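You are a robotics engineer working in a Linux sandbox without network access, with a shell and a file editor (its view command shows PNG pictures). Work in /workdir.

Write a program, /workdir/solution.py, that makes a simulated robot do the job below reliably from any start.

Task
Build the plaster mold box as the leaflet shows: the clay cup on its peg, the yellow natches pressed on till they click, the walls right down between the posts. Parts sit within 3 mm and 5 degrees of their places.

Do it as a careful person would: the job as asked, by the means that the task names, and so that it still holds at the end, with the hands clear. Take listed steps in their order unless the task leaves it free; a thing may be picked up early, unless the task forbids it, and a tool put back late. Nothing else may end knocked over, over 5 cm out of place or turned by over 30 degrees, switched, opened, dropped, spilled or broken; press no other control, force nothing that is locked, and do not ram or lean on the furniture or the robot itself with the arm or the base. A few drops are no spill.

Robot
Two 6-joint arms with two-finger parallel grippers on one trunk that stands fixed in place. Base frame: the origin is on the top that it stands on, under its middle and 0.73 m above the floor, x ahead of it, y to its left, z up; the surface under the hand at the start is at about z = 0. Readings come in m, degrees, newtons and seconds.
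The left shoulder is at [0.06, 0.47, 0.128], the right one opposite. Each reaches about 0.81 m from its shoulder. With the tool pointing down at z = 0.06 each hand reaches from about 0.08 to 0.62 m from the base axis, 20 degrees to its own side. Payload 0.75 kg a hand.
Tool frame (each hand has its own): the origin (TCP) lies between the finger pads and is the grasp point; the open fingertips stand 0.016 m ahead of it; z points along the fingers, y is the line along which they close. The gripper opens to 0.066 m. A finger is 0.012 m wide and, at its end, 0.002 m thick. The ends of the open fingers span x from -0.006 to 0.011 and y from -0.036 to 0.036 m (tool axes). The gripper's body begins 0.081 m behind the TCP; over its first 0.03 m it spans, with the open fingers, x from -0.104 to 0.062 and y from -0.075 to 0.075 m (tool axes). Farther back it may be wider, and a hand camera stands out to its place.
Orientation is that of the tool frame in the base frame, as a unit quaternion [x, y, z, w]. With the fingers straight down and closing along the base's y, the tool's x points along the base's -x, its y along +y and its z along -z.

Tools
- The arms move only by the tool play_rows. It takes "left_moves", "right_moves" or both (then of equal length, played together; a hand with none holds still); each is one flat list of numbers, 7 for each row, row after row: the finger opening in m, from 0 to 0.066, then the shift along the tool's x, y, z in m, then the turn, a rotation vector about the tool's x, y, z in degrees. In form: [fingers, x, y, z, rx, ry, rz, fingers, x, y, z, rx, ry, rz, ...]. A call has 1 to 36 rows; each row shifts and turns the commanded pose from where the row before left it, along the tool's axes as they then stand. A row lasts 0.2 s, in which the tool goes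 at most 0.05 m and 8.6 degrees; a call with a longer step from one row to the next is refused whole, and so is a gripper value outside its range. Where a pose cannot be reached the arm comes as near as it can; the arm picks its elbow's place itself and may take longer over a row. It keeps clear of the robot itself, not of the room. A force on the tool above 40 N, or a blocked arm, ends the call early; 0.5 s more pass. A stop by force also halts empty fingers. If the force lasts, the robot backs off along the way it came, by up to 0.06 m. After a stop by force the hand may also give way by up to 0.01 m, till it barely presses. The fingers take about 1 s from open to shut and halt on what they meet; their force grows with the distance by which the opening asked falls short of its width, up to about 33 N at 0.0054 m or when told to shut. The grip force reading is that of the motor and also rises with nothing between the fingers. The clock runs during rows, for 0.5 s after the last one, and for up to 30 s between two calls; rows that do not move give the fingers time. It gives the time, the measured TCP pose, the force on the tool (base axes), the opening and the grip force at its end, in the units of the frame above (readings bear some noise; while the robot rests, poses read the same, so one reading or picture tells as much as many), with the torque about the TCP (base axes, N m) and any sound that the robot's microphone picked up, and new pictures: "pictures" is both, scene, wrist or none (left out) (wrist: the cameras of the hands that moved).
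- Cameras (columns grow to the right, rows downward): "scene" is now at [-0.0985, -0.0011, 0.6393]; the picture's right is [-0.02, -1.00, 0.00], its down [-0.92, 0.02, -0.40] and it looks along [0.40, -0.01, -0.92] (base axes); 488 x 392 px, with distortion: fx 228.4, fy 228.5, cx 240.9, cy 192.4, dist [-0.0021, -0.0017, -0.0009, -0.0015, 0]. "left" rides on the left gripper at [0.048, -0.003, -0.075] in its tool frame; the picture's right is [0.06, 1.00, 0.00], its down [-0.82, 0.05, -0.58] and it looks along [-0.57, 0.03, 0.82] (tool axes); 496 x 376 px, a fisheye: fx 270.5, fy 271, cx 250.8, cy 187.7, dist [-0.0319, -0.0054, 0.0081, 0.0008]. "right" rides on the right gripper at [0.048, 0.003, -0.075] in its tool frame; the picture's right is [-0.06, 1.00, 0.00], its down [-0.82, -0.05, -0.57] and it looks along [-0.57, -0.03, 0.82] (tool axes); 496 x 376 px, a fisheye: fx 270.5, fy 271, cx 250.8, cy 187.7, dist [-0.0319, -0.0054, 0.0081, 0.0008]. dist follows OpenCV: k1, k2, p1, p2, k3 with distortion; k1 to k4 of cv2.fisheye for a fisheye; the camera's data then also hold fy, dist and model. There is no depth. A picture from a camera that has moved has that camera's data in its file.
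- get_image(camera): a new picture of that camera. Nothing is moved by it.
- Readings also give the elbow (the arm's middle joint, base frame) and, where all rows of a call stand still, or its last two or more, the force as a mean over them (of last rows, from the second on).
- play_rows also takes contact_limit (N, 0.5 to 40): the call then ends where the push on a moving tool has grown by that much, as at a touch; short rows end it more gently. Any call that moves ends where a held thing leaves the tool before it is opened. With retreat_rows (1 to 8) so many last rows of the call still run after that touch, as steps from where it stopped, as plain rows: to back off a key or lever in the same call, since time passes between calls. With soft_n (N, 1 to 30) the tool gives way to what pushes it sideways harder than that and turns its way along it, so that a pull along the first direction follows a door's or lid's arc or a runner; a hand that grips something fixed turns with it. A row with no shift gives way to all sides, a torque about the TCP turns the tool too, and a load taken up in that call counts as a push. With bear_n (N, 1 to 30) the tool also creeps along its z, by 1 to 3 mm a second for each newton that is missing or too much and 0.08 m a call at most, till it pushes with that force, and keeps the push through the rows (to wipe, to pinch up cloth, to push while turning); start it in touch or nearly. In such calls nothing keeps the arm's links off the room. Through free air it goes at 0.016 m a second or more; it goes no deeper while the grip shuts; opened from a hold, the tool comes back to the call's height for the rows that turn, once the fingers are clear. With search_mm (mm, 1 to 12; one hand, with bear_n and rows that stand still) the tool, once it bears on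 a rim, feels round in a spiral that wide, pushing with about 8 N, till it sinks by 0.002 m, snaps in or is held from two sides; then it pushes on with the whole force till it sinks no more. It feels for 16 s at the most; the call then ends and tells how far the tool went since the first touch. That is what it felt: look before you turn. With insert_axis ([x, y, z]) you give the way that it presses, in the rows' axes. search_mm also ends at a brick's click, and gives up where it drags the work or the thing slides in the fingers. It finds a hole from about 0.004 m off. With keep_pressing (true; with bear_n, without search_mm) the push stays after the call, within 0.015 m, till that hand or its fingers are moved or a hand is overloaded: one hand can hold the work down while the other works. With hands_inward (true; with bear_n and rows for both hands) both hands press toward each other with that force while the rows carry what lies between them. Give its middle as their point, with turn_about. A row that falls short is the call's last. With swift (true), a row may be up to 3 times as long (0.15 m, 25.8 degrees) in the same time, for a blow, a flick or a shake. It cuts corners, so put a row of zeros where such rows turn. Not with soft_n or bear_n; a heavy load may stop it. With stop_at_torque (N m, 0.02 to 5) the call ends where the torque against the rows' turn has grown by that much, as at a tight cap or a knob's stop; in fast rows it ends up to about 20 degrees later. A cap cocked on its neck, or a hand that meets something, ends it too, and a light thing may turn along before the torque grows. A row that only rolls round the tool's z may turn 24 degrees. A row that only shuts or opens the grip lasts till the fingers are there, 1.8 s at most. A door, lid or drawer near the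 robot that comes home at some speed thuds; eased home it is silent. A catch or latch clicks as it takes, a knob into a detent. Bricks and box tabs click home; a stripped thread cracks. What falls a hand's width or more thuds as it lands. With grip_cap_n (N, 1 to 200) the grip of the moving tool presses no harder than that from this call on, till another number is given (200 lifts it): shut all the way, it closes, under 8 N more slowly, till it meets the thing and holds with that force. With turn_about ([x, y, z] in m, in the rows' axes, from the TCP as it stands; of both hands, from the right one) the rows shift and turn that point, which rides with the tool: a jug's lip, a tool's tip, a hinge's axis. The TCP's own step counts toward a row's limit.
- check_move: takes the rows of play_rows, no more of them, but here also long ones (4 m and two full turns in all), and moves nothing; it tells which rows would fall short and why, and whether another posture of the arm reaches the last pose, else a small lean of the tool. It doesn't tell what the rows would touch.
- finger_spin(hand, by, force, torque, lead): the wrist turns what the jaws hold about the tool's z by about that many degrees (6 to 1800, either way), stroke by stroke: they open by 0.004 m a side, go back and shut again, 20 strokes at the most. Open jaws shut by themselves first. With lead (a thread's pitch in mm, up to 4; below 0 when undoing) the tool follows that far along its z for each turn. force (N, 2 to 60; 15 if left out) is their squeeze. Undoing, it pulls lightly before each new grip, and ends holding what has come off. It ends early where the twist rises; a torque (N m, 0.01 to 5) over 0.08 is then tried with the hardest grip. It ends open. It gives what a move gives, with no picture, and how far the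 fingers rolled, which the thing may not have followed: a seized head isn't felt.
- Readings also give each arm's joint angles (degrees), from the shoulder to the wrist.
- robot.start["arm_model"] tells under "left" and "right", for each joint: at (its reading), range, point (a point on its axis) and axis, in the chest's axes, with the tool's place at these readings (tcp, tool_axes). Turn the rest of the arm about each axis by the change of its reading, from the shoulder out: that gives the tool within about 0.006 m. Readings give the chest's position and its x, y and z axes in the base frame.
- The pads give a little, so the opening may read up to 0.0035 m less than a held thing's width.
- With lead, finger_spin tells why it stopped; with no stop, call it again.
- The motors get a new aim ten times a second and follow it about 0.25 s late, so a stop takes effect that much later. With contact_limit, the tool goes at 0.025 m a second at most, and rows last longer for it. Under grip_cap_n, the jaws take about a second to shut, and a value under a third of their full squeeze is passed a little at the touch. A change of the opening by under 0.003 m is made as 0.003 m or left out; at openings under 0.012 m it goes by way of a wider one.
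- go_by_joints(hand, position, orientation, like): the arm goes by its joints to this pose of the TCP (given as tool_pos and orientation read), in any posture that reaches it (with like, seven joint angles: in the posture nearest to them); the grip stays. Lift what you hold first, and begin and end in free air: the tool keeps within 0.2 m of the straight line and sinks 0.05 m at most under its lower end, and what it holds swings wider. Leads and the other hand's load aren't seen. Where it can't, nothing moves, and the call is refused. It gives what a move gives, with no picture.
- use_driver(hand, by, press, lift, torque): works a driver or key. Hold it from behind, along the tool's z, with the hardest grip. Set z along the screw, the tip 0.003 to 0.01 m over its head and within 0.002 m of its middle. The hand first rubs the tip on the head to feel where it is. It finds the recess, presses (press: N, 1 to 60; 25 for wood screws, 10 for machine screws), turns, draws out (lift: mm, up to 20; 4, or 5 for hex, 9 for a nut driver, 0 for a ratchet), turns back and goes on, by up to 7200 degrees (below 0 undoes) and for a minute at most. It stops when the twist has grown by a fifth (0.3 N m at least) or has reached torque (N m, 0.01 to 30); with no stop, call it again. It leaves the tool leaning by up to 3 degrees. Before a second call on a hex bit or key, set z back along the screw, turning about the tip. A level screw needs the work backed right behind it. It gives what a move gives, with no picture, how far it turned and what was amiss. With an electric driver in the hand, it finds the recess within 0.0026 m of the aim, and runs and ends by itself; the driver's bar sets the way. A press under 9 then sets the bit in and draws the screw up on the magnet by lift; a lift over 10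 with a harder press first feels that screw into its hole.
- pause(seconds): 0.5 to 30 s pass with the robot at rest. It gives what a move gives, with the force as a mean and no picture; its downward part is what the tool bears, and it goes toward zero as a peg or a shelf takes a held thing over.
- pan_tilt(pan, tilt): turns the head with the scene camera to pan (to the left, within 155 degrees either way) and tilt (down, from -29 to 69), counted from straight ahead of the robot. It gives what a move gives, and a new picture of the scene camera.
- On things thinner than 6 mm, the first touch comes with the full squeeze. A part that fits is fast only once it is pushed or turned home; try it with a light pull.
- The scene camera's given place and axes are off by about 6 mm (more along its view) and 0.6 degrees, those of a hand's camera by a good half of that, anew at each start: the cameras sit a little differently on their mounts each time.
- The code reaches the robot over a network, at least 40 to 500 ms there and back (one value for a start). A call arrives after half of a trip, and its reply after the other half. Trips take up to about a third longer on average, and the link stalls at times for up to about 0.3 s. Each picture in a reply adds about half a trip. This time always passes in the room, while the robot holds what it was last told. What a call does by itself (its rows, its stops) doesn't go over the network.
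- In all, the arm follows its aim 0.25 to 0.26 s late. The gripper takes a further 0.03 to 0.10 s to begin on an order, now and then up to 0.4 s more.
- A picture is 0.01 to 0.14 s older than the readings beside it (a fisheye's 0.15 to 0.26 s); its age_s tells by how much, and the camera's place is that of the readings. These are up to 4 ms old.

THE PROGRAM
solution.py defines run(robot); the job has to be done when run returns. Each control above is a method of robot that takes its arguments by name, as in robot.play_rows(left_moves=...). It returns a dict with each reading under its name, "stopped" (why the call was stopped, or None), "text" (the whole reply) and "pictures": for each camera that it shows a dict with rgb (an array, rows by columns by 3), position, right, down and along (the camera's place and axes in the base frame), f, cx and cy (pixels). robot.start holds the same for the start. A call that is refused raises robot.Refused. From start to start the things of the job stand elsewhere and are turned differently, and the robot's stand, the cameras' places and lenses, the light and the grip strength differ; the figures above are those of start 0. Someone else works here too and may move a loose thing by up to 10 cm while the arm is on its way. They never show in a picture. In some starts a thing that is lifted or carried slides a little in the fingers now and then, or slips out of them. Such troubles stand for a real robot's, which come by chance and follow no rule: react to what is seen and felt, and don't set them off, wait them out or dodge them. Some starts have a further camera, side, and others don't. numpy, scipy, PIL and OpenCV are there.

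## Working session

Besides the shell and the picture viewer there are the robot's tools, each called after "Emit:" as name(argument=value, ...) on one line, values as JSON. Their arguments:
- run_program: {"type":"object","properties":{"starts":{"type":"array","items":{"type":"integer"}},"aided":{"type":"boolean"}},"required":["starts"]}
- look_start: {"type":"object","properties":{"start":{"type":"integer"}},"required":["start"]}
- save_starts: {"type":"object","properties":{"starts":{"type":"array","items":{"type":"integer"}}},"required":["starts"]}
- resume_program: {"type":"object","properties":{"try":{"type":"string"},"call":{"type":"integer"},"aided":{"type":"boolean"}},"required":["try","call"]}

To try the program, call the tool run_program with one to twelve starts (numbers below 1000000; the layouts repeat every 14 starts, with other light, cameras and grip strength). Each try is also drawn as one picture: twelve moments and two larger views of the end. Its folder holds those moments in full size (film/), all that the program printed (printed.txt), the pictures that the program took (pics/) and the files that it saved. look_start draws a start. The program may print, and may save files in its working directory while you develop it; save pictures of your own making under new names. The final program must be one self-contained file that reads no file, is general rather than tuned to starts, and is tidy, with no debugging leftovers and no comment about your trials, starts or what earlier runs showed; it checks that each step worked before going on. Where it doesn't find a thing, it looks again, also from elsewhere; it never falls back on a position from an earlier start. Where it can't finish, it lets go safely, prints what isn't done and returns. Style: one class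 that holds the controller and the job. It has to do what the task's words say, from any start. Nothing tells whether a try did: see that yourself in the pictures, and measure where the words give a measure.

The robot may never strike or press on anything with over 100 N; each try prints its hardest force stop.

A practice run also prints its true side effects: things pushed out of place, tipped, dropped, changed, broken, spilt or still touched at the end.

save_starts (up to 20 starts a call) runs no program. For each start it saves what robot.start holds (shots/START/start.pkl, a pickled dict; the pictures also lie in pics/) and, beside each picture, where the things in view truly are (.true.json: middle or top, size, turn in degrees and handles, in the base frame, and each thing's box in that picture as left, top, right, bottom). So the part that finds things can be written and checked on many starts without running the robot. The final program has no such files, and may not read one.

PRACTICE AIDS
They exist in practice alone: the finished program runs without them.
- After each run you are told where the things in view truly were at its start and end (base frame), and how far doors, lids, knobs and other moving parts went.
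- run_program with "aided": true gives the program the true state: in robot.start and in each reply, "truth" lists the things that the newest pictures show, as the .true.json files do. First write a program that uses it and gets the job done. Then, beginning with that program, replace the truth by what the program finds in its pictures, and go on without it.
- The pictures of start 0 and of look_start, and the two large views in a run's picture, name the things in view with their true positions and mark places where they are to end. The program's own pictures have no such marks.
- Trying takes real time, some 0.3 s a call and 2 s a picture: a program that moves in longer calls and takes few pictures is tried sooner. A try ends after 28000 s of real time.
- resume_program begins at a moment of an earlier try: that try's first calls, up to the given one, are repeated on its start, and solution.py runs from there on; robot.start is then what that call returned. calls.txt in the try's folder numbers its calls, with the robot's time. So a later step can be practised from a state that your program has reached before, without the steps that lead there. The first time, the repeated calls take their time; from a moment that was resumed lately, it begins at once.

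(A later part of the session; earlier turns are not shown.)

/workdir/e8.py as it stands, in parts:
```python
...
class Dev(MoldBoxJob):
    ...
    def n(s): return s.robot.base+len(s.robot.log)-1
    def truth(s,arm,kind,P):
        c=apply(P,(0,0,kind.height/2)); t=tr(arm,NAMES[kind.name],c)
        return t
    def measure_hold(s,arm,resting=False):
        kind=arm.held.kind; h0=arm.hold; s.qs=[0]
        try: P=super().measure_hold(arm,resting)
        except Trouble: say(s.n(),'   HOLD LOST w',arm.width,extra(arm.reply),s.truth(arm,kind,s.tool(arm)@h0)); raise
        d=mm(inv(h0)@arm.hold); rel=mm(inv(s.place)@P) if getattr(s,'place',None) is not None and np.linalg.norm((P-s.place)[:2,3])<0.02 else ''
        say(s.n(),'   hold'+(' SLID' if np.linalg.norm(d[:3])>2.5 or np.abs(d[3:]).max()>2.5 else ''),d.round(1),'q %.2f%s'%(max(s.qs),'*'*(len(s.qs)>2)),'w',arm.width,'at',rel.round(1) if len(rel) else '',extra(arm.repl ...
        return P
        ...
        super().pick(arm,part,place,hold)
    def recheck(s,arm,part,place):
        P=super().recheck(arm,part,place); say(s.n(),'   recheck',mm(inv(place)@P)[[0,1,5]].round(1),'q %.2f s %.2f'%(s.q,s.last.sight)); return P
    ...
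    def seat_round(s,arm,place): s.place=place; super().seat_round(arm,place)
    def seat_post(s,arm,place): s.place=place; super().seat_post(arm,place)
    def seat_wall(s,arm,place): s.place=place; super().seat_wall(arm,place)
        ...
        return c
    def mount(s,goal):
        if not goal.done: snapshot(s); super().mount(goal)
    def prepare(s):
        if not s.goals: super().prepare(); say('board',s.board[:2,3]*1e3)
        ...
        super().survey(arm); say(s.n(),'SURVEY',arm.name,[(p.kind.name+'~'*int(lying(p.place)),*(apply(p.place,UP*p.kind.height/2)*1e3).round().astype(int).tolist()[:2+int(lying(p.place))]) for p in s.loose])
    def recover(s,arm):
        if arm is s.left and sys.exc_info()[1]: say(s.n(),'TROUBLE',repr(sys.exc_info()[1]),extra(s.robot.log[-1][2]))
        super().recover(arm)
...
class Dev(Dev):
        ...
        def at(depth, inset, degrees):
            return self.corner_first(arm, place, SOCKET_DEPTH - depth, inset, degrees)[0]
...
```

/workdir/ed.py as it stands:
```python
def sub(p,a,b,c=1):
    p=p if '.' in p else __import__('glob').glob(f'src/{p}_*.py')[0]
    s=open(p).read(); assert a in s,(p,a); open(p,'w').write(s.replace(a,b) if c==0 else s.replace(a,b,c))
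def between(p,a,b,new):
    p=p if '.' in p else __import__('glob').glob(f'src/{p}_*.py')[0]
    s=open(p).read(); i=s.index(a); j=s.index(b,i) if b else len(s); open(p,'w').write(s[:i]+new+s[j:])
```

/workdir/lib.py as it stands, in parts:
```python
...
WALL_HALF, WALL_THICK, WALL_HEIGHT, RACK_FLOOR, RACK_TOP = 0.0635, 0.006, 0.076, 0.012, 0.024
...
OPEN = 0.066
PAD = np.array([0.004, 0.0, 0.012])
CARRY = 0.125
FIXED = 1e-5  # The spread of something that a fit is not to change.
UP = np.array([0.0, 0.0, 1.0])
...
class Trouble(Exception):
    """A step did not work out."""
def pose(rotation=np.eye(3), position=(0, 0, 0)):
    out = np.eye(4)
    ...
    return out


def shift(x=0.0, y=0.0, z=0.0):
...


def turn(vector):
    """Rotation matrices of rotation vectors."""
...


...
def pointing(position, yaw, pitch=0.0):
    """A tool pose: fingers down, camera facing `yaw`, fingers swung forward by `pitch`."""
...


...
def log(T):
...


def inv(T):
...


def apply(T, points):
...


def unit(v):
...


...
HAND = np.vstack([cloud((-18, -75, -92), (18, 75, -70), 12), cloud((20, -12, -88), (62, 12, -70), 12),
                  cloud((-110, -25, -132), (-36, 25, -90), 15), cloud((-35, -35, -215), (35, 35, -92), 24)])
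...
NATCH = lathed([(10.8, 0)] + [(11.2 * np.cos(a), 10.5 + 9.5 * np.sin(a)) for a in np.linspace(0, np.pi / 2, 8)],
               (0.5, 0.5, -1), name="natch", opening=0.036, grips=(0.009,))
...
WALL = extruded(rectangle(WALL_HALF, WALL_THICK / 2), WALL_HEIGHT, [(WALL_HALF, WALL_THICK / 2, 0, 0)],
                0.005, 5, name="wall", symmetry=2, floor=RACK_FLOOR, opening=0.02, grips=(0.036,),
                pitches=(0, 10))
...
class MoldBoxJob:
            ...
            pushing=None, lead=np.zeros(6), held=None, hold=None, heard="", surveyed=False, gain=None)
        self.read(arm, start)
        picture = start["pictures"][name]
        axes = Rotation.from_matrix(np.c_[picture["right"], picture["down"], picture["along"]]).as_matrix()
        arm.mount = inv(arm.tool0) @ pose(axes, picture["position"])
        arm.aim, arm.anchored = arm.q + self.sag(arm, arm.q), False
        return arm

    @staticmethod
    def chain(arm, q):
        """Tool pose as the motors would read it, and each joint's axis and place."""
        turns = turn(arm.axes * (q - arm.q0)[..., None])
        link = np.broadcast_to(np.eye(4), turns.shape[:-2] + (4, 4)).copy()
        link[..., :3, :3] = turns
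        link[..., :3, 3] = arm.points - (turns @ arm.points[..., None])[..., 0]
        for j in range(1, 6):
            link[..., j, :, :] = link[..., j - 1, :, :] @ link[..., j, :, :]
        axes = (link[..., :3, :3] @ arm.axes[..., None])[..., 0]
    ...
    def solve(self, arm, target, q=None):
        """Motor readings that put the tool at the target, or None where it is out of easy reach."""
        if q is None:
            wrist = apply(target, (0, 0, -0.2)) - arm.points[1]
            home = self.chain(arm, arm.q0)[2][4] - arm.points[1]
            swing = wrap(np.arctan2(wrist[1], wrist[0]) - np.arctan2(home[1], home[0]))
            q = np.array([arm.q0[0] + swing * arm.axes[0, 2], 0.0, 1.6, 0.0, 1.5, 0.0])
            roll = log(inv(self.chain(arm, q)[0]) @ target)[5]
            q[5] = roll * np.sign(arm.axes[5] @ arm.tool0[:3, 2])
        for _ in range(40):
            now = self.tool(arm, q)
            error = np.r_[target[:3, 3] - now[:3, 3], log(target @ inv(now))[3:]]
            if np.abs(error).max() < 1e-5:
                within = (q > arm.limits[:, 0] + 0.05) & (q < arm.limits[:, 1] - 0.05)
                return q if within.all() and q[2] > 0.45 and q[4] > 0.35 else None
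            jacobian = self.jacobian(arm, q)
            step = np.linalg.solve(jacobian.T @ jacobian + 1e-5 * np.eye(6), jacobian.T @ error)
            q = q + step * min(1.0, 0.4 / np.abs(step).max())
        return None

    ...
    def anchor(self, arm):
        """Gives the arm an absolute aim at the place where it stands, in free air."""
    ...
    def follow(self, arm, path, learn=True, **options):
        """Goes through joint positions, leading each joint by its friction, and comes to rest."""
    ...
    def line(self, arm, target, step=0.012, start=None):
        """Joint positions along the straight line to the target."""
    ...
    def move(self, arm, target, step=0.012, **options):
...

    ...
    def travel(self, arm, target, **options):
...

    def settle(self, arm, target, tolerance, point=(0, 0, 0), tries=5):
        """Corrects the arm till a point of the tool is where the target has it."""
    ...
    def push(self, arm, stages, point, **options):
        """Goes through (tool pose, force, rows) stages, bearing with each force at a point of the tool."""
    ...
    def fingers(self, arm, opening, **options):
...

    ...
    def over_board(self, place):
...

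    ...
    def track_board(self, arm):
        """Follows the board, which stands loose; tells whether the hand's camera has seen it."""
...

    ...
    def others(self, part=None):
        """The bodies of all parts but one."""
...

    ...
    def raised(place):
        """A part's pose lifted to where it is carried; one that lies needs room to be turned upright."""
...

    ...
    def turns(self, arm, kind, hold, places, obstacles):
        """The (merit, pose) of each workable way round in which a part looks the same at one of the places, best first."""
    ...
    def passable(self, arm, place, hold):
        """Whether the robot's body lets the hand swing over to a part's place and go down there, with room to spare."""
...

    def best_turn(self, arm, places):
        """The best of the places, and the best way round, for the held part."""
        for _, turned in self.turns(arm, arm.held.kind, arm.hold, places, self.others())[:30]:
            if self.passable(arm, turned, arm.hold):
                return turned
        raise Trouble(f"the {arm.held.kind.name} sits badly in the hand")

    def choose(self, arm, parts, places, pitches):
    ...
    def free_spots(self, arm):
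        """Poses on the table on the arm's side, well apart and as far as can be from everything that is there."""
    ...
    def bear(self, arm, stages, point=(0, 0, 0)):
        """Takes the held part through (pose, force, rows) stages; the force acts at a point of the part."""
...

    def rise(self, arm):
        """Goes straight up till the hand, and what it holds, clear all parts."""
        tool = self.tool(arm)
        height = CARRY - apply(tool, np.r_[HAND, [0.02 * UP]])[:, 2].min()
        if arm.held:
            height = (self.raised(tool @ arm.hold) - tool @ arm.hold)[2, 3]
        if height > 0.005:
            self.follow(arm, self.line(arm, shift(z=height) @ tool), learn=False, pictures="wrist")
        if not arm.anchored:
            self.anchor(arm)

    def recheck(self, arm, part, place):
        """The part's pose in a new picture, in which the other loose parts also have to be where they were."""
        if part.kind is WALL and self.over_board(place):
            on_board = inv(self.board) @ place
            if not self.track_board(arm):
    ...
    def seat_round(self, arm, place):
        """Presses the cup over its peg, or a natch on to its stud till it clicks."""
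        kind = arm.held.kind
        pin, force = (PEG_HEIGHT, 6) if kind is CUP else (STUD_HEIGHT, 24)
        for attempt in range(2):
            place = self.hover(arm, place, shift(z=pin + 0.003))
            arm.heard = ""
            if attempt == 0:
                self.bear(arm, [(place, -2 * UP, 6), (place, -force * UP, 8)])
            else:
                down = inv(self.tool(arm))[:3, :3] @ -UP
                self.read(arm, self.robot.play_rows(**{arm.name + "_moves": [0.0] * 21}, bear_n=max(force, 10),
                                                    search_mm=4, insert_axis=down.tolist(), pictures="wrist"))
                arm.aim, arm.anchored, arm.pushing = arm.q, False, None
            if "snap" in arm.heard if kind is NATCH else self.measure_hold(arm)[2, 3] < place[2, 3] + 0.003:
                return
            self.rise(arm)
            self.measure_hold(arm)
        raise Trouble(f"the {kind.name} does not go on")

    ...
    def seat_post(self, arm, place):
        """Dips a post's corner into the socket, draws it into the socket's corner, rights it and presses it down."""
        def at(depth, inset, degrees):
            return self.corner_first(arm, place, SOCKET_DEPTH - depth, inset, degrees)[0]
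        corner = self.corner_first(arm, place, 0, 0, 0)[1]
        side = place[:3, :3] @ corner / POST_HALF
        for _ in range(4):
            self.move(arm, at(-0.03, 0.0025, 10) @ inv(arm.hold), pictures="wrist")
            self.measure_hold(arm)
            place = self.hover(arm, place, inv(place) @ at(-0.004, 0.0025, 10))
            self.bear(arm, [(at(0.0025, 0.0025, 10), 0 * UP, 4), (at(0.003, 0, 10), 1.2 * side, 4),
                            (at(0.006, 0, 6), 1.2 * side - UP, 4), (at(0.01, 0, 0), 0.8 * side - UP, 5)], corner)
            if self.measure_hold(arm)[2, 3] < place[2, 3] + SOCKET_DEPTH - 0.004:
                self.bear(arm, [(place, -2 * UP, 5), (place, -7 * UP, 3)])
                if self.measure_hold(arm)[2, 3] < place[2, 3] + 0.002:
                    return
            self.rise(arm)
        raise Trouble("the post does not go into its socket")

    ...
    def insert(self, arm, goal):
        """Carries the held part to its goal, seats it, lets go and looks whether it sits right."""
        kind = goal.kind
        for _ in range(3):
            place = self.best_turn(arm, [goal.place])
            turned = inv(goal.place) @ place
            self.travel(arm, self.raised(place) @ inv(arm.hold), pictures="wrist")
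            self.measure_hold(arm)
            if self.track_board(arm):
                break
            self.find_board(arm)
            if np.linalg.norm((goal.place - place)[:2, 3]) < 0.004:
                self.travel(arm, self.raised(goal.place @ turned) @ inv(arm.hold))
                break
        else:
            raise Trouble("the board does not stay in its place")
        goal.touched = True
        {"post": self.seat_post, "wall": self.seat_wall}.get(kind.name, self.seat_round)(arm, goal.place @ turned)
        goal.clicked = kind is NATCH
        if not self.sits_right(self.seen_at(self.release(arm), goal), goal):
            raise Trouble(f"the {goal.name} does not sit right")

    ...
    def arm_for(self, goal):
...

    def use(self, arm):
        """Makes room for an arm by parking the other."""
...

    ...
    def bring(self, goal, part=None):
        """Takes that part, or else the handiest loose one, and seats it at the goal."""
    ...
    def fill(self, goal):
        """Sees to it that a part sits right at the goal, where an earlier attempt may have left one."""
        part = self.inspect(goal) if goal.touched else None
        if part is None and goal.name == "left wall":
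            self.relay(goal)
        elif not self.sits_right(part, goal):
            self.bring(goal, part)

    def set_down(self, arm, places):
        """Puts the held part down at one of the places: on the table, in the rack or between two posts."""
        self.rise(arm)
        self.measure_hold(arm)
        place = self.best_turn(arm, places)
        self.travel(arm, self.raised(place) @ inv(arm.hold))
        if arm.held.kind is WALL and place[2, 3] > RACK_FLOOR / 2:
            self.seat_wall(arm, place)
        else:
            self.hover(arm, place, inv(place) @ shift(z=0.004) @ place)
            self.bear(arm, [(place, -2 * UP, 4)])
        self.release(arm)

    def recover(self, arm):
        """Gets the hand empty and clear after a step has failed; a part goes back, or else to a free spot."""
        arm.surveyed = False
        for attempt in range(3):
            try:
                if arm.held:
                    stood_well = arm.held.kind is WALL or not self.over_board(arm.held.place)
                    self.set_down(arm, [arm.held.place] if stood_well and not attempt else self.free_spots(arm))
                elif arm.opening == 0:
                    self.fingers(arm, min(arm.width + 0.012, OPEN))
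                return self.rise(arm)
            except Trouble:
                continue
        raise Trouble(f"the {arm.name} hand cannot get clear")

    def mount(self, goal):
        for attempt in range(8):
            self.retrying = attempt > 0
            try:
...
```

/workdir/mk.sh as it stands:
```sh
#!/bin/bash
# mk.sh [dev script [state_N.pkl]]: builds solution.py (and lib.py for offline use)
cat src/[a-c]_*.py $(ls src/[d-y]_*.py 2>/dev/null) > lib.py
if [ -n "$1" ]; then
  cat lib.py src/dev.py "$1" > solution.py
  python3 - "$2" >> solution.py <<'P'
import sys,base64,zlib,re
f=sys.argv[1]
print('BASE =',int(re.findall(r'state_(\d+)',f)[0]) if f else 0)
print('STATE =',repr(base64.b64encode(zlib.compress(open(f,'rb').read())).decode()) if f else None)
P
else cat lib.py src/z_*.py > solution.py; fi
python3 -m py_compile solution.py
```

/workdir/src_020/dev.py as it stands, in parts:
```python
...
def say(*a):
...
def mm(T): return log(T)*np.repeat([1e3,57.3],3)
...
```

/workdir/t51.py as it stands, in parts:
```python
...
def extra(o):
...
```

```bash
cd /workdir && cat > /tmp/e.py <<'E'
from ed import *
sub('a','''PAD = np.array([0.004, 0.0, 0.012])
''','''PAD, TIP = np.array([0.004, 0.0, 0.012]), np.array([0.0025, 0.0, 0.016])
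''')
sub('b','q[2] > 0.45 and q[4] > 0.35','q[2] > 0.3 and q[4] > 0.35')
sub('e','''            if q is None:
                return -np.inf
''','''            if q is None or q[2] < 0.45:
                return -np.inf
''')
sub('e','''    def best_turn(self, arm, places):
        """The best of the places, and the best way round, for the held part."""
        for _, turned in self.turns(arm, arm.held.kind, arm.hold, places, self.others())[:30]:
            if self.passable(arm, turned, arm.hold):
                return turned
        raise Trouble(f"the {arm.held.kind.name} sits badly in the hand")
''','''    def best_turn(self, arm, kind, hold, places):
        """The best of the places, and the best way round, for a part in that hold."""
        for _, turned in self.turns(arm, kind, hold, places, self.others())[:30]:
            if self.passable(arm, turned, hold):
                return turned
        raise Trouble(f"there is no way to bring the {kind.name} to its place in this hold")
''')
sub('f','place = self.best_turn(arm, [goal.place])','place = self.best_turn(arm, kind, arm.hold, [goal.place])')
sub('f','place = self.best_turn(arm, places)','place = self.best_turn(arm, arm.held.kind, arm.hold, places)')
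between('f','    def rise(','    def recheck(','''    def rise(self, arm):
        """Goes straight up till the hand and its load clear all parts, leaning back where the arm is too short for it."""
        tool = self.tool(arm)
        height = CARRY - apply(tool, np.r_[HAND, [0.02 * UP]])[:, 2].min()
        if arm.held:
            height = (self.raised(tool @ arm.hold) - tool @ arm.hold)[2, 3]
        if height > 0.005:
            back = unit(np.cross(UP, arm.points[0] - tool[:3, 3]))
            ends = [pose(turn(lean * back) @ tool[:3, :3], tool[:3, 3] + height * UP) for lean in np.radians([0, 5, 10, 20, -10])]
            end = next((end for end in ends if self.solve(arm, end, arm.q) is not None), ends[0])
            self.follow(arm, self.line(arm, end), learn=False, pictures="wrist")
        if not arm.anchored:
            self.anchor(arm)

''')
sub('f','''            self.bear(arm, [(at(0.0025, 0.0025, 10), 0 * UP, 4), (at(0.003, 0, 10), 1.2 * side, 4),
                            (at(0.006, 0, 6), 1.2 * side - UP, 4), (at(0.01, 0, 0), 0.8 * side - UP, 5)], corner)
''','''            self.bear(arm, [(at(0.0025, 0.0025, 10), -UP, 4), (at(0.003, -0.0015, 10), 0.3 * side - UP, 4),
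                            (at(0.006, -0.0015, 6), 0.3 * side - 2.5 * UP, 4), (at(0.01, -0.001, 0), -2.5 * UP, 5)], corner)
''')
sub('f','''"""Presses the cup over its peg, or a natch on to its stud till it clicks."""''','''"""Presses the cup over its peg, or a natch on to its stud; if it catches, feels round for the way in."""''')
sub('f','''            if "snap" in arm.heard if kind is NATCH else self.measure_hold(arm)[2, 3] < place[2, 3] + 0.003:
''','''            if "snap" in arm.heard or self.measure_hold(arm)[2, 3] < place[2, 3] + min(0.6 * pin, 0.003):
''')
sub('f','goal.clicked = kind is NATCH\n','goal.clicked = kind is NATCH and "snap" in arm.heard\n')
sub('f','''    @staticmethod
    def corner_first(''','''    def press_home(self, goal):
        """Presses a natch that is over its stud from above, with the fingers shut, till it clicks."""
        arm, hold = self.use(self.arm_for(goal)), shift(*TIP) @ inv(pointing(NATCH.height * UP, 0))
        on_natch = inv(goal.place) @ self.best_turn(arm, NATCH, hold, [goal.place]) @ inv(hold)
        self.fingers(arm, 0.0)
        self.travel(arm, self.raised(goal.place) @ on_natch)
        for height in (0.02, 0.005):
            self.move(arm, shift(z=height) @ goal.place @ on_natch, pictures="wrist")
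            self.track_board(arm)
        self.settle(arm, shift(z=0.004) @ goal.place @ on_natch, 0.0007, TIP)
        arm.heard = ""
        self.push(arm, [(goal.place @ on_natch, -force * UP, rows) for force, rows in ((2, 5), (32, 10), (1, 4))], TIP)
        goal.clicked = "snap" in arm.heard
        self.rise(arm)
        if not goal.clicked:
            raise Trouble("the natch has not clicked")

    @staticmethod
    def corner_first(''')
sub('f','''            self.bring(goal, part)

''','''            self.bring(goal, part)
        if goal.kind is NATCH and not goal.clicked:
            self.press_home(goal)

''')
between('f','    def recover(','    def mount(','''    def recover(self, arm):
        """Gets the hand empty and clear after a step has failed. A part goes back to where it stood, or else to a
        free spot; one that has slid up between the fingers is let go just above it."""
        arm.surveyed = False
        for attempt, gap in enumerate((0.0, 0.0, 0.003, 0.01)):
            try:
                if arm.held:
                    goes_back = attempt == 0 and (arm.held.kind is WALL or not self.over_board(arm.held.place))
                    spots = [shift(z=gap) @ spot for spot in self.free_spots(arm)]
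                    self.set_down(arm, [arm.held.place] if goes_back else spots)
                elif arm.opening == 0:
                    self.fingers(arm, min(arm.width + 0.012, OPEN))
                return self.rise(arm)
            except Trouble:
                continue
        raise Trouble(f"the {arm.name} hand cannot get clear")

''')
sub('f','if arm.held.kind is WALL and place[2, 3] > RACK_FLOOR / 2:','if arm.held.kind is WALL and place[2, 3] > RACK_FLOOR - 0.001:')
sub('e7.py','''    def seat_post(s''','''    def press_home(s,goal):
        try: super().press_home(goal)
        finally: say(s.n(),'PRESS',goal.clicked,[(o.get('left_contact_force'),extra(o),o.get('left_tool_pos')) for n,k,o in s.robot.log[-3:]],s.truth(s.left,NATCH,goal.place))
    def seat_post(s''')
E
PYTHONPATH=. python3 /tmp/e.py; cat e7.py > e8.py; cat >> e8.py <<'E'
class Dev(Dev):
    def main(s):
        for g in s.goals[:4]: s.mount(g)
E
./mk.sh e8.py runs/022_start47/state_52.pkl
```

```text
(no output)
```

Emit:
resume_program(try="022_start47", call=52, aided=true)

```text
start 47: the program ran to its end; ended at 348 s after 64 calls; force stops 0; side effects: none; picture: runs/025_start47/film.png
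truly, at the start (base frame, m): clay cup model middle [0.042, 0.198, 0.027], turned -104.0 degrees; corner post middle [0.133, 0.134, 0.049], turned -120.0 degrees; corner post middle [0.184, 0.188, 0.049], turned -102.0 degrees; corner post middle [0.292, 0.205, 0.049], turned -52.0 degrees; corner post middle [0.35, 0.37, 0.049], turned -70.0 degrees; cottle wall middle [0.083, -0.185, 0.05], turned -15.0 degrees; cottle wall middle [0.071, -0.23, 0.05], turned -15.0 degrees; cottle wall middle [0.059, -0.274, 0.05], turned -15.0 degrees; cottle wall middle [0.047, -0.319, 0.05], turned -15.0 degrees; yellow natch middle [0.012, 0.261, 0.01], turned 65.0 degrees; yellow natch middle [-0.014, 0.334, 0.01], turned 107.0 degrees; yellow natch middle [0.202, 0.367, 0.01], turned 62.0 degrees; totem leaflet middle [0.275, -0.751, 0.133], turned 0.0 degrees; glaze jar middle [0.645, -0.72, 0.053], turned 14.0 degrees; mold box leaflet middle [0.397, -0.05, 0.133], turned -91.0 degrees; wall rack middle [0.065, -0.252, 0.012], turned -105.0 degrees
truly, at the end (base frame, m): clay cup model middle [0.174, -0.016, 0.055], turned -69.0 degrees; corner post middle [0.133, 0.134, 0.049], turned -120.0 degrees; corner post middle [0.184, 0.188, 0.049], turned -102.0 degrees; corner post middle [0.292, 0.205, 0.049], turned -52.0 degrees; corner post middle [0.35, 0.37, 0.049], turned -70.0 degrees; cottle wall middle [0.083, -0.185, 0.05], turned -15.0 degrees; cottle wall middle [0.071, -0.23, 0.05], turned -15.0 degrees; cottle wall middle [0.059, -0.274, 0.05], turned -15.0 degrees; cottle wall middle [0.047, -0.319, 0.05], turned -15.0 degrees; yellow natch middle [0.21, -0.053, 0.038], turned 120.0 degrees; yellow natch middle [0.21, 0.019, 0.038], turned -89.0 degrees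; yellow natch middle [0.138, 0.019, 0.038], turned -119.0 degrees; mold board middle [0.174, -0.017, 0.02], turned -90.0 degrees; mold box leaflet middle [0.397, -0.05, 0.133], turned -91.0 degrees; wall rack middle [0.065, -0.252, 0.012], turned -105.0 degrees; totem leaflet middle [0.275, -0.751, 0.133], turned 0.0 degrees
```

```bash
cd /workdir && cat runs/025_start47/dev.txt | grep -v "board \[" | cut -c1-330
```

```text
54 PICK left natch [  11.  260.    0. -105.] pitch -0 h 9 t 177.3
56    recheck [-0.4  0.1  0. ] q 1.00 s 1.00
57    recheck [-0.2  0.3 -0. ] q 0.98 s 1.00
59    carried 2 [-0.  -0.1 -0.1 -0.1  0.  -0.2]
60    hold [ 0.3  0.1 -0.   0.  -0.  -0. ] q 0.85 w 0.0208 at   [12, 261, 10, 65.0, 0]
61    hold [ 0.   0.  -0.3  0.  -0.  -0. ] q 0.93 w 0.0208 at   [12, 262, 136, 65.0, 0]
63    hold [-0.  -0.  -0.1 -0.  -0.  -0. ] q 0.90 w 0.0208 at   [211, -53, 137, 125.0, 0]
66    carried 3 [ 0.3  0.3 -0.3 -0.1 -0.   0.2]
67    hold [-0.  -0.   0.3 -0.   0.   0. ] q 0.93 w 0.0208 at [ 0.3  0.3  7.1 -0.1 -0.   0.2]  [211, -53, 45, 125.0, 0]
71 SITS natch 1 True [-0.3  0.2  0.3 -0.  -0.   0. ] q 0.98 s 1.38 [210, -53, 38, 120.0, 0]
73 PICK left natch [ -16.  332.   -0. -120.] pitch -0 h 9 t 229.5
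75    recheck [-0.4  0.2  0. ] q 1.00 s 1.00
76    recheck [ 0.1  0.  -0. ] q 0.95 s 1.00
80    carried 4 [-0.9 -0.1 -0.5 -0.1 -0.   0. ]
81    hold [ 0.4  0.2 -0.   0.  -0.  -0. ] q 0.92 w 0.0205 at   [-15, 334, 10, 107.0, 0]
82    hold [ 0.  -0.  -0.3 -0.  -0.  -0. ] q 0.97 w 0.0205 at   [-15, 335, 137, 107.0, 0]
85    hold [-0.  -0.  -0.4 -0.   0.  -0. ] q 0.98 w 0.0205 at   [211, 20, 139, -88.0, 0]
87    carried 2 [ 0.4  0.3 -0.   0.1  0.1  0.2]
88    hold [-0.  -0.   0.5 -0.   0.  -0. ] q 0.98 w 0.0205 at [ 0.3 -0.2  8.7  0.1  0.2  0.2]  [211, 19, 48, -87.0, 0]
92 SITS natch 2 True [-0.2 -0.1 -0.3  0.   0.   0. ] q 1.00 s 1.50 [210, 19, 38, -89.0, 0]
94 PICK left natch [201. 367.   0. -45.] pitch -0 h 9 t 286.4
96    recheck [ 0.2  0.5 -0. ] q 1.00 s 1.00
97    recheck [ 0.2  0.1 -0. ] q 1.00 s 1.00
99    carried 2 [-0.1 -0.9 -0.3 -0.2  0.1  0. ]
100    hold [-0.3 -0.3 -0.  -0.  -0.   0. ] q 0.92 w 0.0205 at   [202, 366, 10, 62.0, 0]
101    hold [ 0.  -0.  -0.3  0.  -0.  -0. ] q 0.90 w 0.0205 at   [202, 367, 136, 62.0, 0]
104    hold [ 0.  -0.   0.2 -0.  -0.   0. ] q 0.98 w 0.0205 at   [136, 21, 139, -118.0, 1]
111    carried 7 [ 0.  -0.1 -0.4  0.   0.1 -0. ]
112    hold [-0.   0.   0.4 -0.   0.  -0. ] q 0.87 w 0.0205 at [ 0.  -0.1  7.1  0.   0.  -0. ]  [138, 20, 45, -118.0, 0]
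116 SITS natch 3 True [ 0.5 -0.4  0.4 -0.  -0.   0. ] q 0.99 s 1.52 [138, 19, 38, -119.0, 0]
```

```bash
cd /workdir && cat e7.py > e8.py; cat >> e8.py <<'E'
class Dev(Dev):
    def bear(s,arm,stages,point=(0,0,0)):
        if arm.held.kind is NATCH: stages=[(p,np.maximum(f,-3),r) for p,f,r in stages]
        super().bear(arm,stages,point)
    def main(s):
        s.prepare()
        for g in s.goals[:4]: s.mount(g)
E
./mk.sh e8.py
```

```text
(no output)
```

Emit:
run_program(starts=[47,48,53], aided=true)

```text
start 47: the program ran to its end; ended at 450 s after 157 calls; force stops 1, the hardest at 41 N; side effects: none; picture: runs/026_start47/film.png
truly, at the start (base frame, m): clay cup model middle [0.042, 0.198, 0.027], turned -104.0 degrees; corner post middle [0.133, 0.134, 0.049], turned -120.0 degrees; corner post middle [0.184, 0.188, 0.049], turned -102.0 degrees; corner post middle [0.292, 0.205, 0.049], turned -52.0 degrees; corner post middle [0.35, 0.37, 0.049], turned -70.0 degrees; cottle wall middle [0.083, -0.185, 0.05], turned -15.0 degrees; cottle wall middle [0.071, -0.23, 0.05], turned -15.0 degrees; cottle wall middle [0.059, -0.274, 0.05], turned -15.0 degrees; cottle wall middle [0.047, -0.319, 0.05], turned -15.0 degrees; yellow natch middle [0.012, 0.261, 0.01], turned 65.0 degrees; yellow natch middle [-0.014, 0.334, 0.01], turned 107.0 degrees; yellow natch middle [0.202, 0.367, 0.01], turned 62.0 degrees; totem leaflet middle [0.275, -0.751, 0.133], turned 0.0 degrees; glaze jar middle [0.645, -0.72, 0.053], turned 14.0 degrees; mold box leaflet middle [0.397, -0.05, 0.133], turned -91.0 degrees; wall rack middle [0.065, -0.252, 0.012], turned -105.0 degrees
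truly, at the end (base frame, m): clay cup model middle [0.174, -0.016, 0.055], turned -73.0 degrees; corner post middle [0.133, 0.134, 0.049], turned -120.0 degrees; corner post middle [0.184, 0.188, 0.049], turned -102.0 degrees; corner post middle [0.292, 0.205, 0.049], turned -52.0 degrees; corner post middle [0.35, 0.37, 0.049], turned -70.0 degrees; cottle wall middle [0.083, -0.185, 0.05], turned -15.0 degrees; cottle wall middle [0.071, -0.23, 0.05], turned -15.0 degrees; cottle wall middle [0.059, -0.274, 0.05], turned -15.0 degrees; cottle wall middle [0.047, -0.319, 0.05], turned -15.0 degrees; yellow natch middle [0.21, -0.053, 0.038], turned 122.0 degrees; yellow natch middle [0.21, 0.019, 0.038], turned -89.0 degrees; yellow natch middle [0.138, 0.019, 0.038], turned -120.0 degrees; mold board middle [0.174, -0.017, 0.02], turned -90.0 degrees; mold box leaflet middle [0.397, -0.05, 0.133], turned -91.0 degrees; wall rack middle [0.065, -0.252, 0.012], turned -105.0 degrees; totem leaflet middle [0.275, -0.751, 0.133], turned 0.0 degrees

start 48: the program ran to its end; ended at 368 s after 140 calls; force stops 3, the hardest at 44 N; side effects: none; picture: runs/026_start48/film.png
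truly, at the start (base frame, m): clay cup model middle [0.07, 0.225, 0.027], turned -112.0 degrees; corner post middle [0.154, 0.172, 0.049], turned -122.0 degrees; corner post middle [0.229, 0.257, 0.049], turned -124.0 degrees; corner post middle [0.209, 0.393, 0.049], turned -107.0 degrees; corner post middle [0.36, 0.312, 0.049], turned -85.0 degrees; cottle wall middle [0.155, -0.22, 0.05], turned 16.0 degrees; cottle wall middle [0.168, -0.265, 0.05], turned 16.0 degrees; cottle wall middle [0.181, -0.309, 0.05], turned 16.0 degrees; cottle wall middle [0.194, -0.353, 0.05], turned 16.0 degrees; yellow natch middle [0.172, 0.342, 0.01], turned 122.0 degrees; totem leaflet middle [0.275, -0.701, 0.133], turned 0.0 degrees; wall rack middle [0.175, -0.287, 0.012], turned -74.0 degrees; glaze jar middle [0.645, -0.67, 0.053], turned 14.0 degrees; glaze jar middle [0.76, -0.655, 0.053], turned 0.0 degrees
truly, at the end (base frame, m): clay cup model middle [0.174, 0.033, 0.055], turned -97.0 degrees; corner post middle [0.154, 0.172, 0.049], turned -122.0 degrees; corner post middle [0.229, 0.257, 0.049], turned -124.0 degrees; corner post middle [0.209, 0.393, 0.049], turned -107.0 degrees; corner post middle [0.36, 0.312, 0.049], turned -85.0 degrees; cottle wall middle [0.155, -0.22, 0.05], turned 16.0 degrees; cottle wall middle [0.168, -0.265, 0.05], turned 16.0 degrees; cottle wall middle [0.181, -0.309, 0.05], turned 16.0 degrees; cottle wall middle [0.194, -0.353, 0.05], turned 16.0 degrees; yellow natch middle [0.21, -0.003, 0.038], turned 167.0 degrees; yellow natch middle [0.138, 0.069, 0.038], turned 1.0 degrees; yellow natch middle [0.21, 0.069, 0.038], turned 93.0 degrees; mold board middle [0.174, 0.033, 0.02], turned -90.0 degrees; wall rack middle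 [0.175, -0.287, 0.012], turned -74.0 degrees; mold box leaflet middle [0.439, -0.033, 0.133], turned -90.0 degrees; totem leaflet middle [0.275, -0.701, 0.133], turned 0.0 degrees

start 53: the program ran to its end; ended at 376 s after 152 calls; force stops 3, the hardest at 43 N; side effects: none; picture: runs/026_start53/film.png
truly, at the start (base frame, m): clay cup model middle [0.036, 0.144, 0.027], turned -97.0 degrees; corner post middle [0.185, 0.131, 0.049], turned -112.0 degrees; corner post middle [0.364, 0.219, 0.049], turned -112.0 degrees; corner post middle [0.178, 0.347, 0.049], turned -102.0 degrees; corner post middle [0.287, 0.408, 0.049], turned -119.0 degrees; cottle wall middle [0.093, -0.187, 0.05], turned 21.0 degrees; cottle wall middle [0.11, -0.23, 0.05], turned 21.0 degrees; cottle wall middle [0.126, -0.273, 0.05], turned 21.0 degrees; cottle wall middle [0.143, -0.316, 0.05], turned 21.0 degrees; yellow natch middle [0.118, 0.313, 0.01], turned 64.0 degrees; yellow natch middle [0.015, 0.264, 0.01], turned 93.0 degrees; yellow natch middle [0.194, 0.254, 0.01], turned 116.0 degrees; totem leaflet middle [0.275, -0.751, 0.133], turned 0.0 degrees; glaze jar middle [0.645, -0.72, 0.053], turned 14.0 degrees; wall rack middle [0.118, -0.251, 0.012], turned -69.0 degrees; mold box leaflet middle [0.405, -0.069, 0.133], turned -95.0 degrees
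truly, at the end (base frame, m): clay cup model middle [0.174, -0.018, 0.055], turned -97.0 degrees; corner post middle [0.185, 0.131, 0.049], turned -112.0 degrees; corner post middle [0.364, 0.219, 0.049], turned -112.0 degrees; corner post middle [0.178, 0.347, 0.049], turned -102.0 degrees; corner post middle [0.287, 0.408, 0.049], turned -119.0 degrees; cottle wall middle [0.093, -0.187, 0.05], turned 21.0 degrees; cottle wall middle [0.11, -0.23, 0.05], turned 21.0 degrees; cottle wall middle [0.126, -0.273, 0.05], turned 21.0 degrees; cottle wall middle [0.143, -0.316, 0.05], turned 21.0 degrees; yellow natch middle [0.138, 0.019, 0.038], turned -56.0 degrees; yellow natch middle [0.21, 0.019, 0.038], turned -117.0 degrees; yellow natch middle [0.21, -0.053, 0.038], turned 131.0 degrees; mold board middle [0.174, -0.017, 0.02], turned -90.0 degrees; wall rack middle [0.118, -0.251, 0.012], turned -69.0 degrees; mold box leaflet middle [0.405, -0.069, 0.133], turned -95.0 degrees; totem leaflet middle [0.275, -0.751, 0.133], turned 0.0 degrees
```

```bash
cd /workdir && grep -hE "PRESS|TROUBLE|SITS|Error" runs/026_*/dev.txt | cut -c1-300
```

```text
50 SITS cup True [-0.2  0.9  0.4  0.   0.  -0. ] q 1.00 s 2.00 [174, -16, 55, -73.0, 0]
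69 SITS natch 1 True [ 0.  -0.1  1.   0.   0.   0. ] q 1.00 s 1.55 [210, -53, 39, 122.0, 0]
82 PRESS True [([2.7, -7.5, 0.8], [], [0.2066, -0.0526, 0.0687]), ([-1.8, 3.9, 6.7], ['heard: snap'], [0.2063, -0.0519, 0.0648]), ([3.8, -13.3, 4.6], [], [0.2078, -0.0513, 0.1475])] [210, -53, 38, 122.0, 0]
109 SITS natch 2 True [-0.2  0.2  0.7 -0.   0.   0. ] q 1.00 s 1.57 [210, 19, 39, -89.0, 0]
120 PRESS True [([1.5, -5.9, -1.6], [], [0.2069, 0.0158, 0.0691]), ([0.2, 3.4, 5.1], ['heard: snap'], [0.2066, 0.0169, 0.0648]), ([2.1, -4.4, 0.9], [], [0.2065, 0.0167, 0.1448])] [210, 19, 38, -89.0, 0]
143 SITS natch 3 True [ 0.4  0.1  0.8  0.  -0.  -0. ] q 1.00 s 1.60 [138, 19, 39, -120.0, 0]
157 PRESS True [([1.6, -5.2, 2.5], ['heard: snap', 'stopped in row 16 (left hand): the force on the tool passed its limit at 41 N (the readings are from after the stop); the commanded pose is now the measured one'], [0.1377, 0.0172, 0.0649]), ([0.3, 3.3, -3.2], [], [0.1378, 0.0172, 0.1448]), ([0.7, 
51 SITS cup True [-0.2  0.2  0.4  0.   0.  -0. ] q 1.00 s 2.00 [174, 33, 55, -97.0, 0]
70 SITS natch 1 True [-0.4  0.6  1.4 -0.   0.   0. ] q 1.00 s 1.28 [210, -3, 39, 167.0, 0]
81 PRESS True [([-1.2, 5.6, -0.8], ['heard: snap', 'stopped in row 16 (left hand): the force on the tool passed its limit at 42 N (the readings are from after the stop); the commanded pose is now the measured one'], [0.2092, -0.0079, 0.0686]), ([-0.5, 2.4, -2.5], [], [0.2092, -0.0068, 0.1468]), ([-2
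99 SITS natch 2 True [-0.2 -0.4  0.4  0.   0.  -0. ] q 1.00 s 1.40 [210, 69, 39, 92.0, 0]
109 PRESS True [([-0.2, 0.4, -0.2], ['heard: snap', 'stopped in row 16 (left hand): the force on the tool passed its limit at 43 N (the readings are from after the stop); the commanded pose is now the measured one'], [0.2047, 0.0642, 0.068]), ([1.8, -5.5, 0.7], [], [0.2053, 0.0638, 0.1465]), ([1.0, 
128 SITS natch 3 True [ 0.6  0.   1.6  0.  -0.   0. ] q 1.00 s 1.93 [138, 69, 39, 2.0, 0]
140 PRESS True [([0.8, -0.5, -0.1], ['heard: snap', 'stopped in row 16 (left hand): the force on the tool passed its limit at 44 N (the readings are from after the stop); the commanded pose is now the measured one'], [0.1343, 0.0641, 0.0685]), ([1.6, -8.0, 1.7], [], [0.1342, 0.0643, 0.1481]), ([0.8,
50 SITS cup True [-0.3 -0.5  0.5  0.  -0.  -0. ] q 1.00 s 2.00 [174, -18, 55, -97.0, 0]
78 SITS natch 1 True [-0.1  0.5  1.  -0.   0.   0. ] q 1.00 s 1.48 [210, -53, 39, 131.0, 0]
88 PRESS True [([1.7, -2.5, 0.0], ['heard: snap', 'stopped in row 16 (left hand): the force on the tool passed its limit at 40 N (the readings are from after the stop); the commanded pose is now the measured one'], [0.2114, -0.0555, 0.0653]), ([7.0, -20.3, 4.3], [], [0.2119, -0.0552, 0.1408]), ([4.1
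107 SITS natch 2 True [ 0.1 -0.2  0.5 -0.   0.   0. ] q 1.00 s 1.45 [210, 19, 39, -117.0, 0]
118 PRESS True [([-2.1, 4.1, -1.3], ['heard: snap', 'stopped in row 17 (left hand): the force on the tool passed its limit at 43 N (the readings are from after the stop); the commanded pose is now the measured one'], [0.2074, 0.0187, 0.0652]), ([-4.0, 10.4, -4.0], [], [0.2064, 0.0197, 0.1467]), ([-2
138 SITS natch 3 True [ 0.2 -0.4  1.2 -0.  -0.   0. ] q 1.00 s 1.50 [138, 19, 39, -56.0, 0]
152 PRESS True [([-0.6, 1.8, 0.5], ['heard: snap', 'stopped in row 16 (left hand): the force on the tool passed its limit at 40 N (the readings are from after the stop); the commanded pose is now the measured one'], [0.1388, 0.0207, 0.0652]), ([1.8, -5.2, 0.5], [], [0.1384, 0.0197, 0.1431]), ([-0.8,
```

```bash
cd /workdir && sed -i 's/((2, 5), (32, 10), (1, 4))/((2, 5), (28, 10), (1, 4))/' src/f_job.py && cat e7.py > e8.py; cat >> e8.py <<'E'
class Dev(Dev):
    drops={'cup':[0.03],'natch':[0.02,None,0.035,None,0.05],'post':[0.055,None,0.06],'wall':[0.025,None,None,0.045]}
    fresh=False
    def pick(s,*a):
        s.fresh=True; super().pick(*a)
    def rise(s,arm):
        if s.fresh and arm.held:
            s.fresh=False; q=s.drops[arm.held.kind.name]; h=q.pop(0) if q else None
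            if h:
                s.move(arm,shift(z=h)@s.tool(arm),learn=False); s.fingers(arm,min(arm.width+0.005,OPEN))
                if arm.held.kind is not WALL: s.move(arm,shift(z=0.03)@s.tool(arm),learn=False)
                s.fingers(arm,0.0,pictures='wrist')
                say(s.n(),'DROP',arm.held.kind.name,h,mm(arm.held.place)[:2].round(),s.truth(arm,arm.held.kind,arm.held.place))
        super().rise(arm)
E
./mk.sh e8.py
```

```text
(no output)
```

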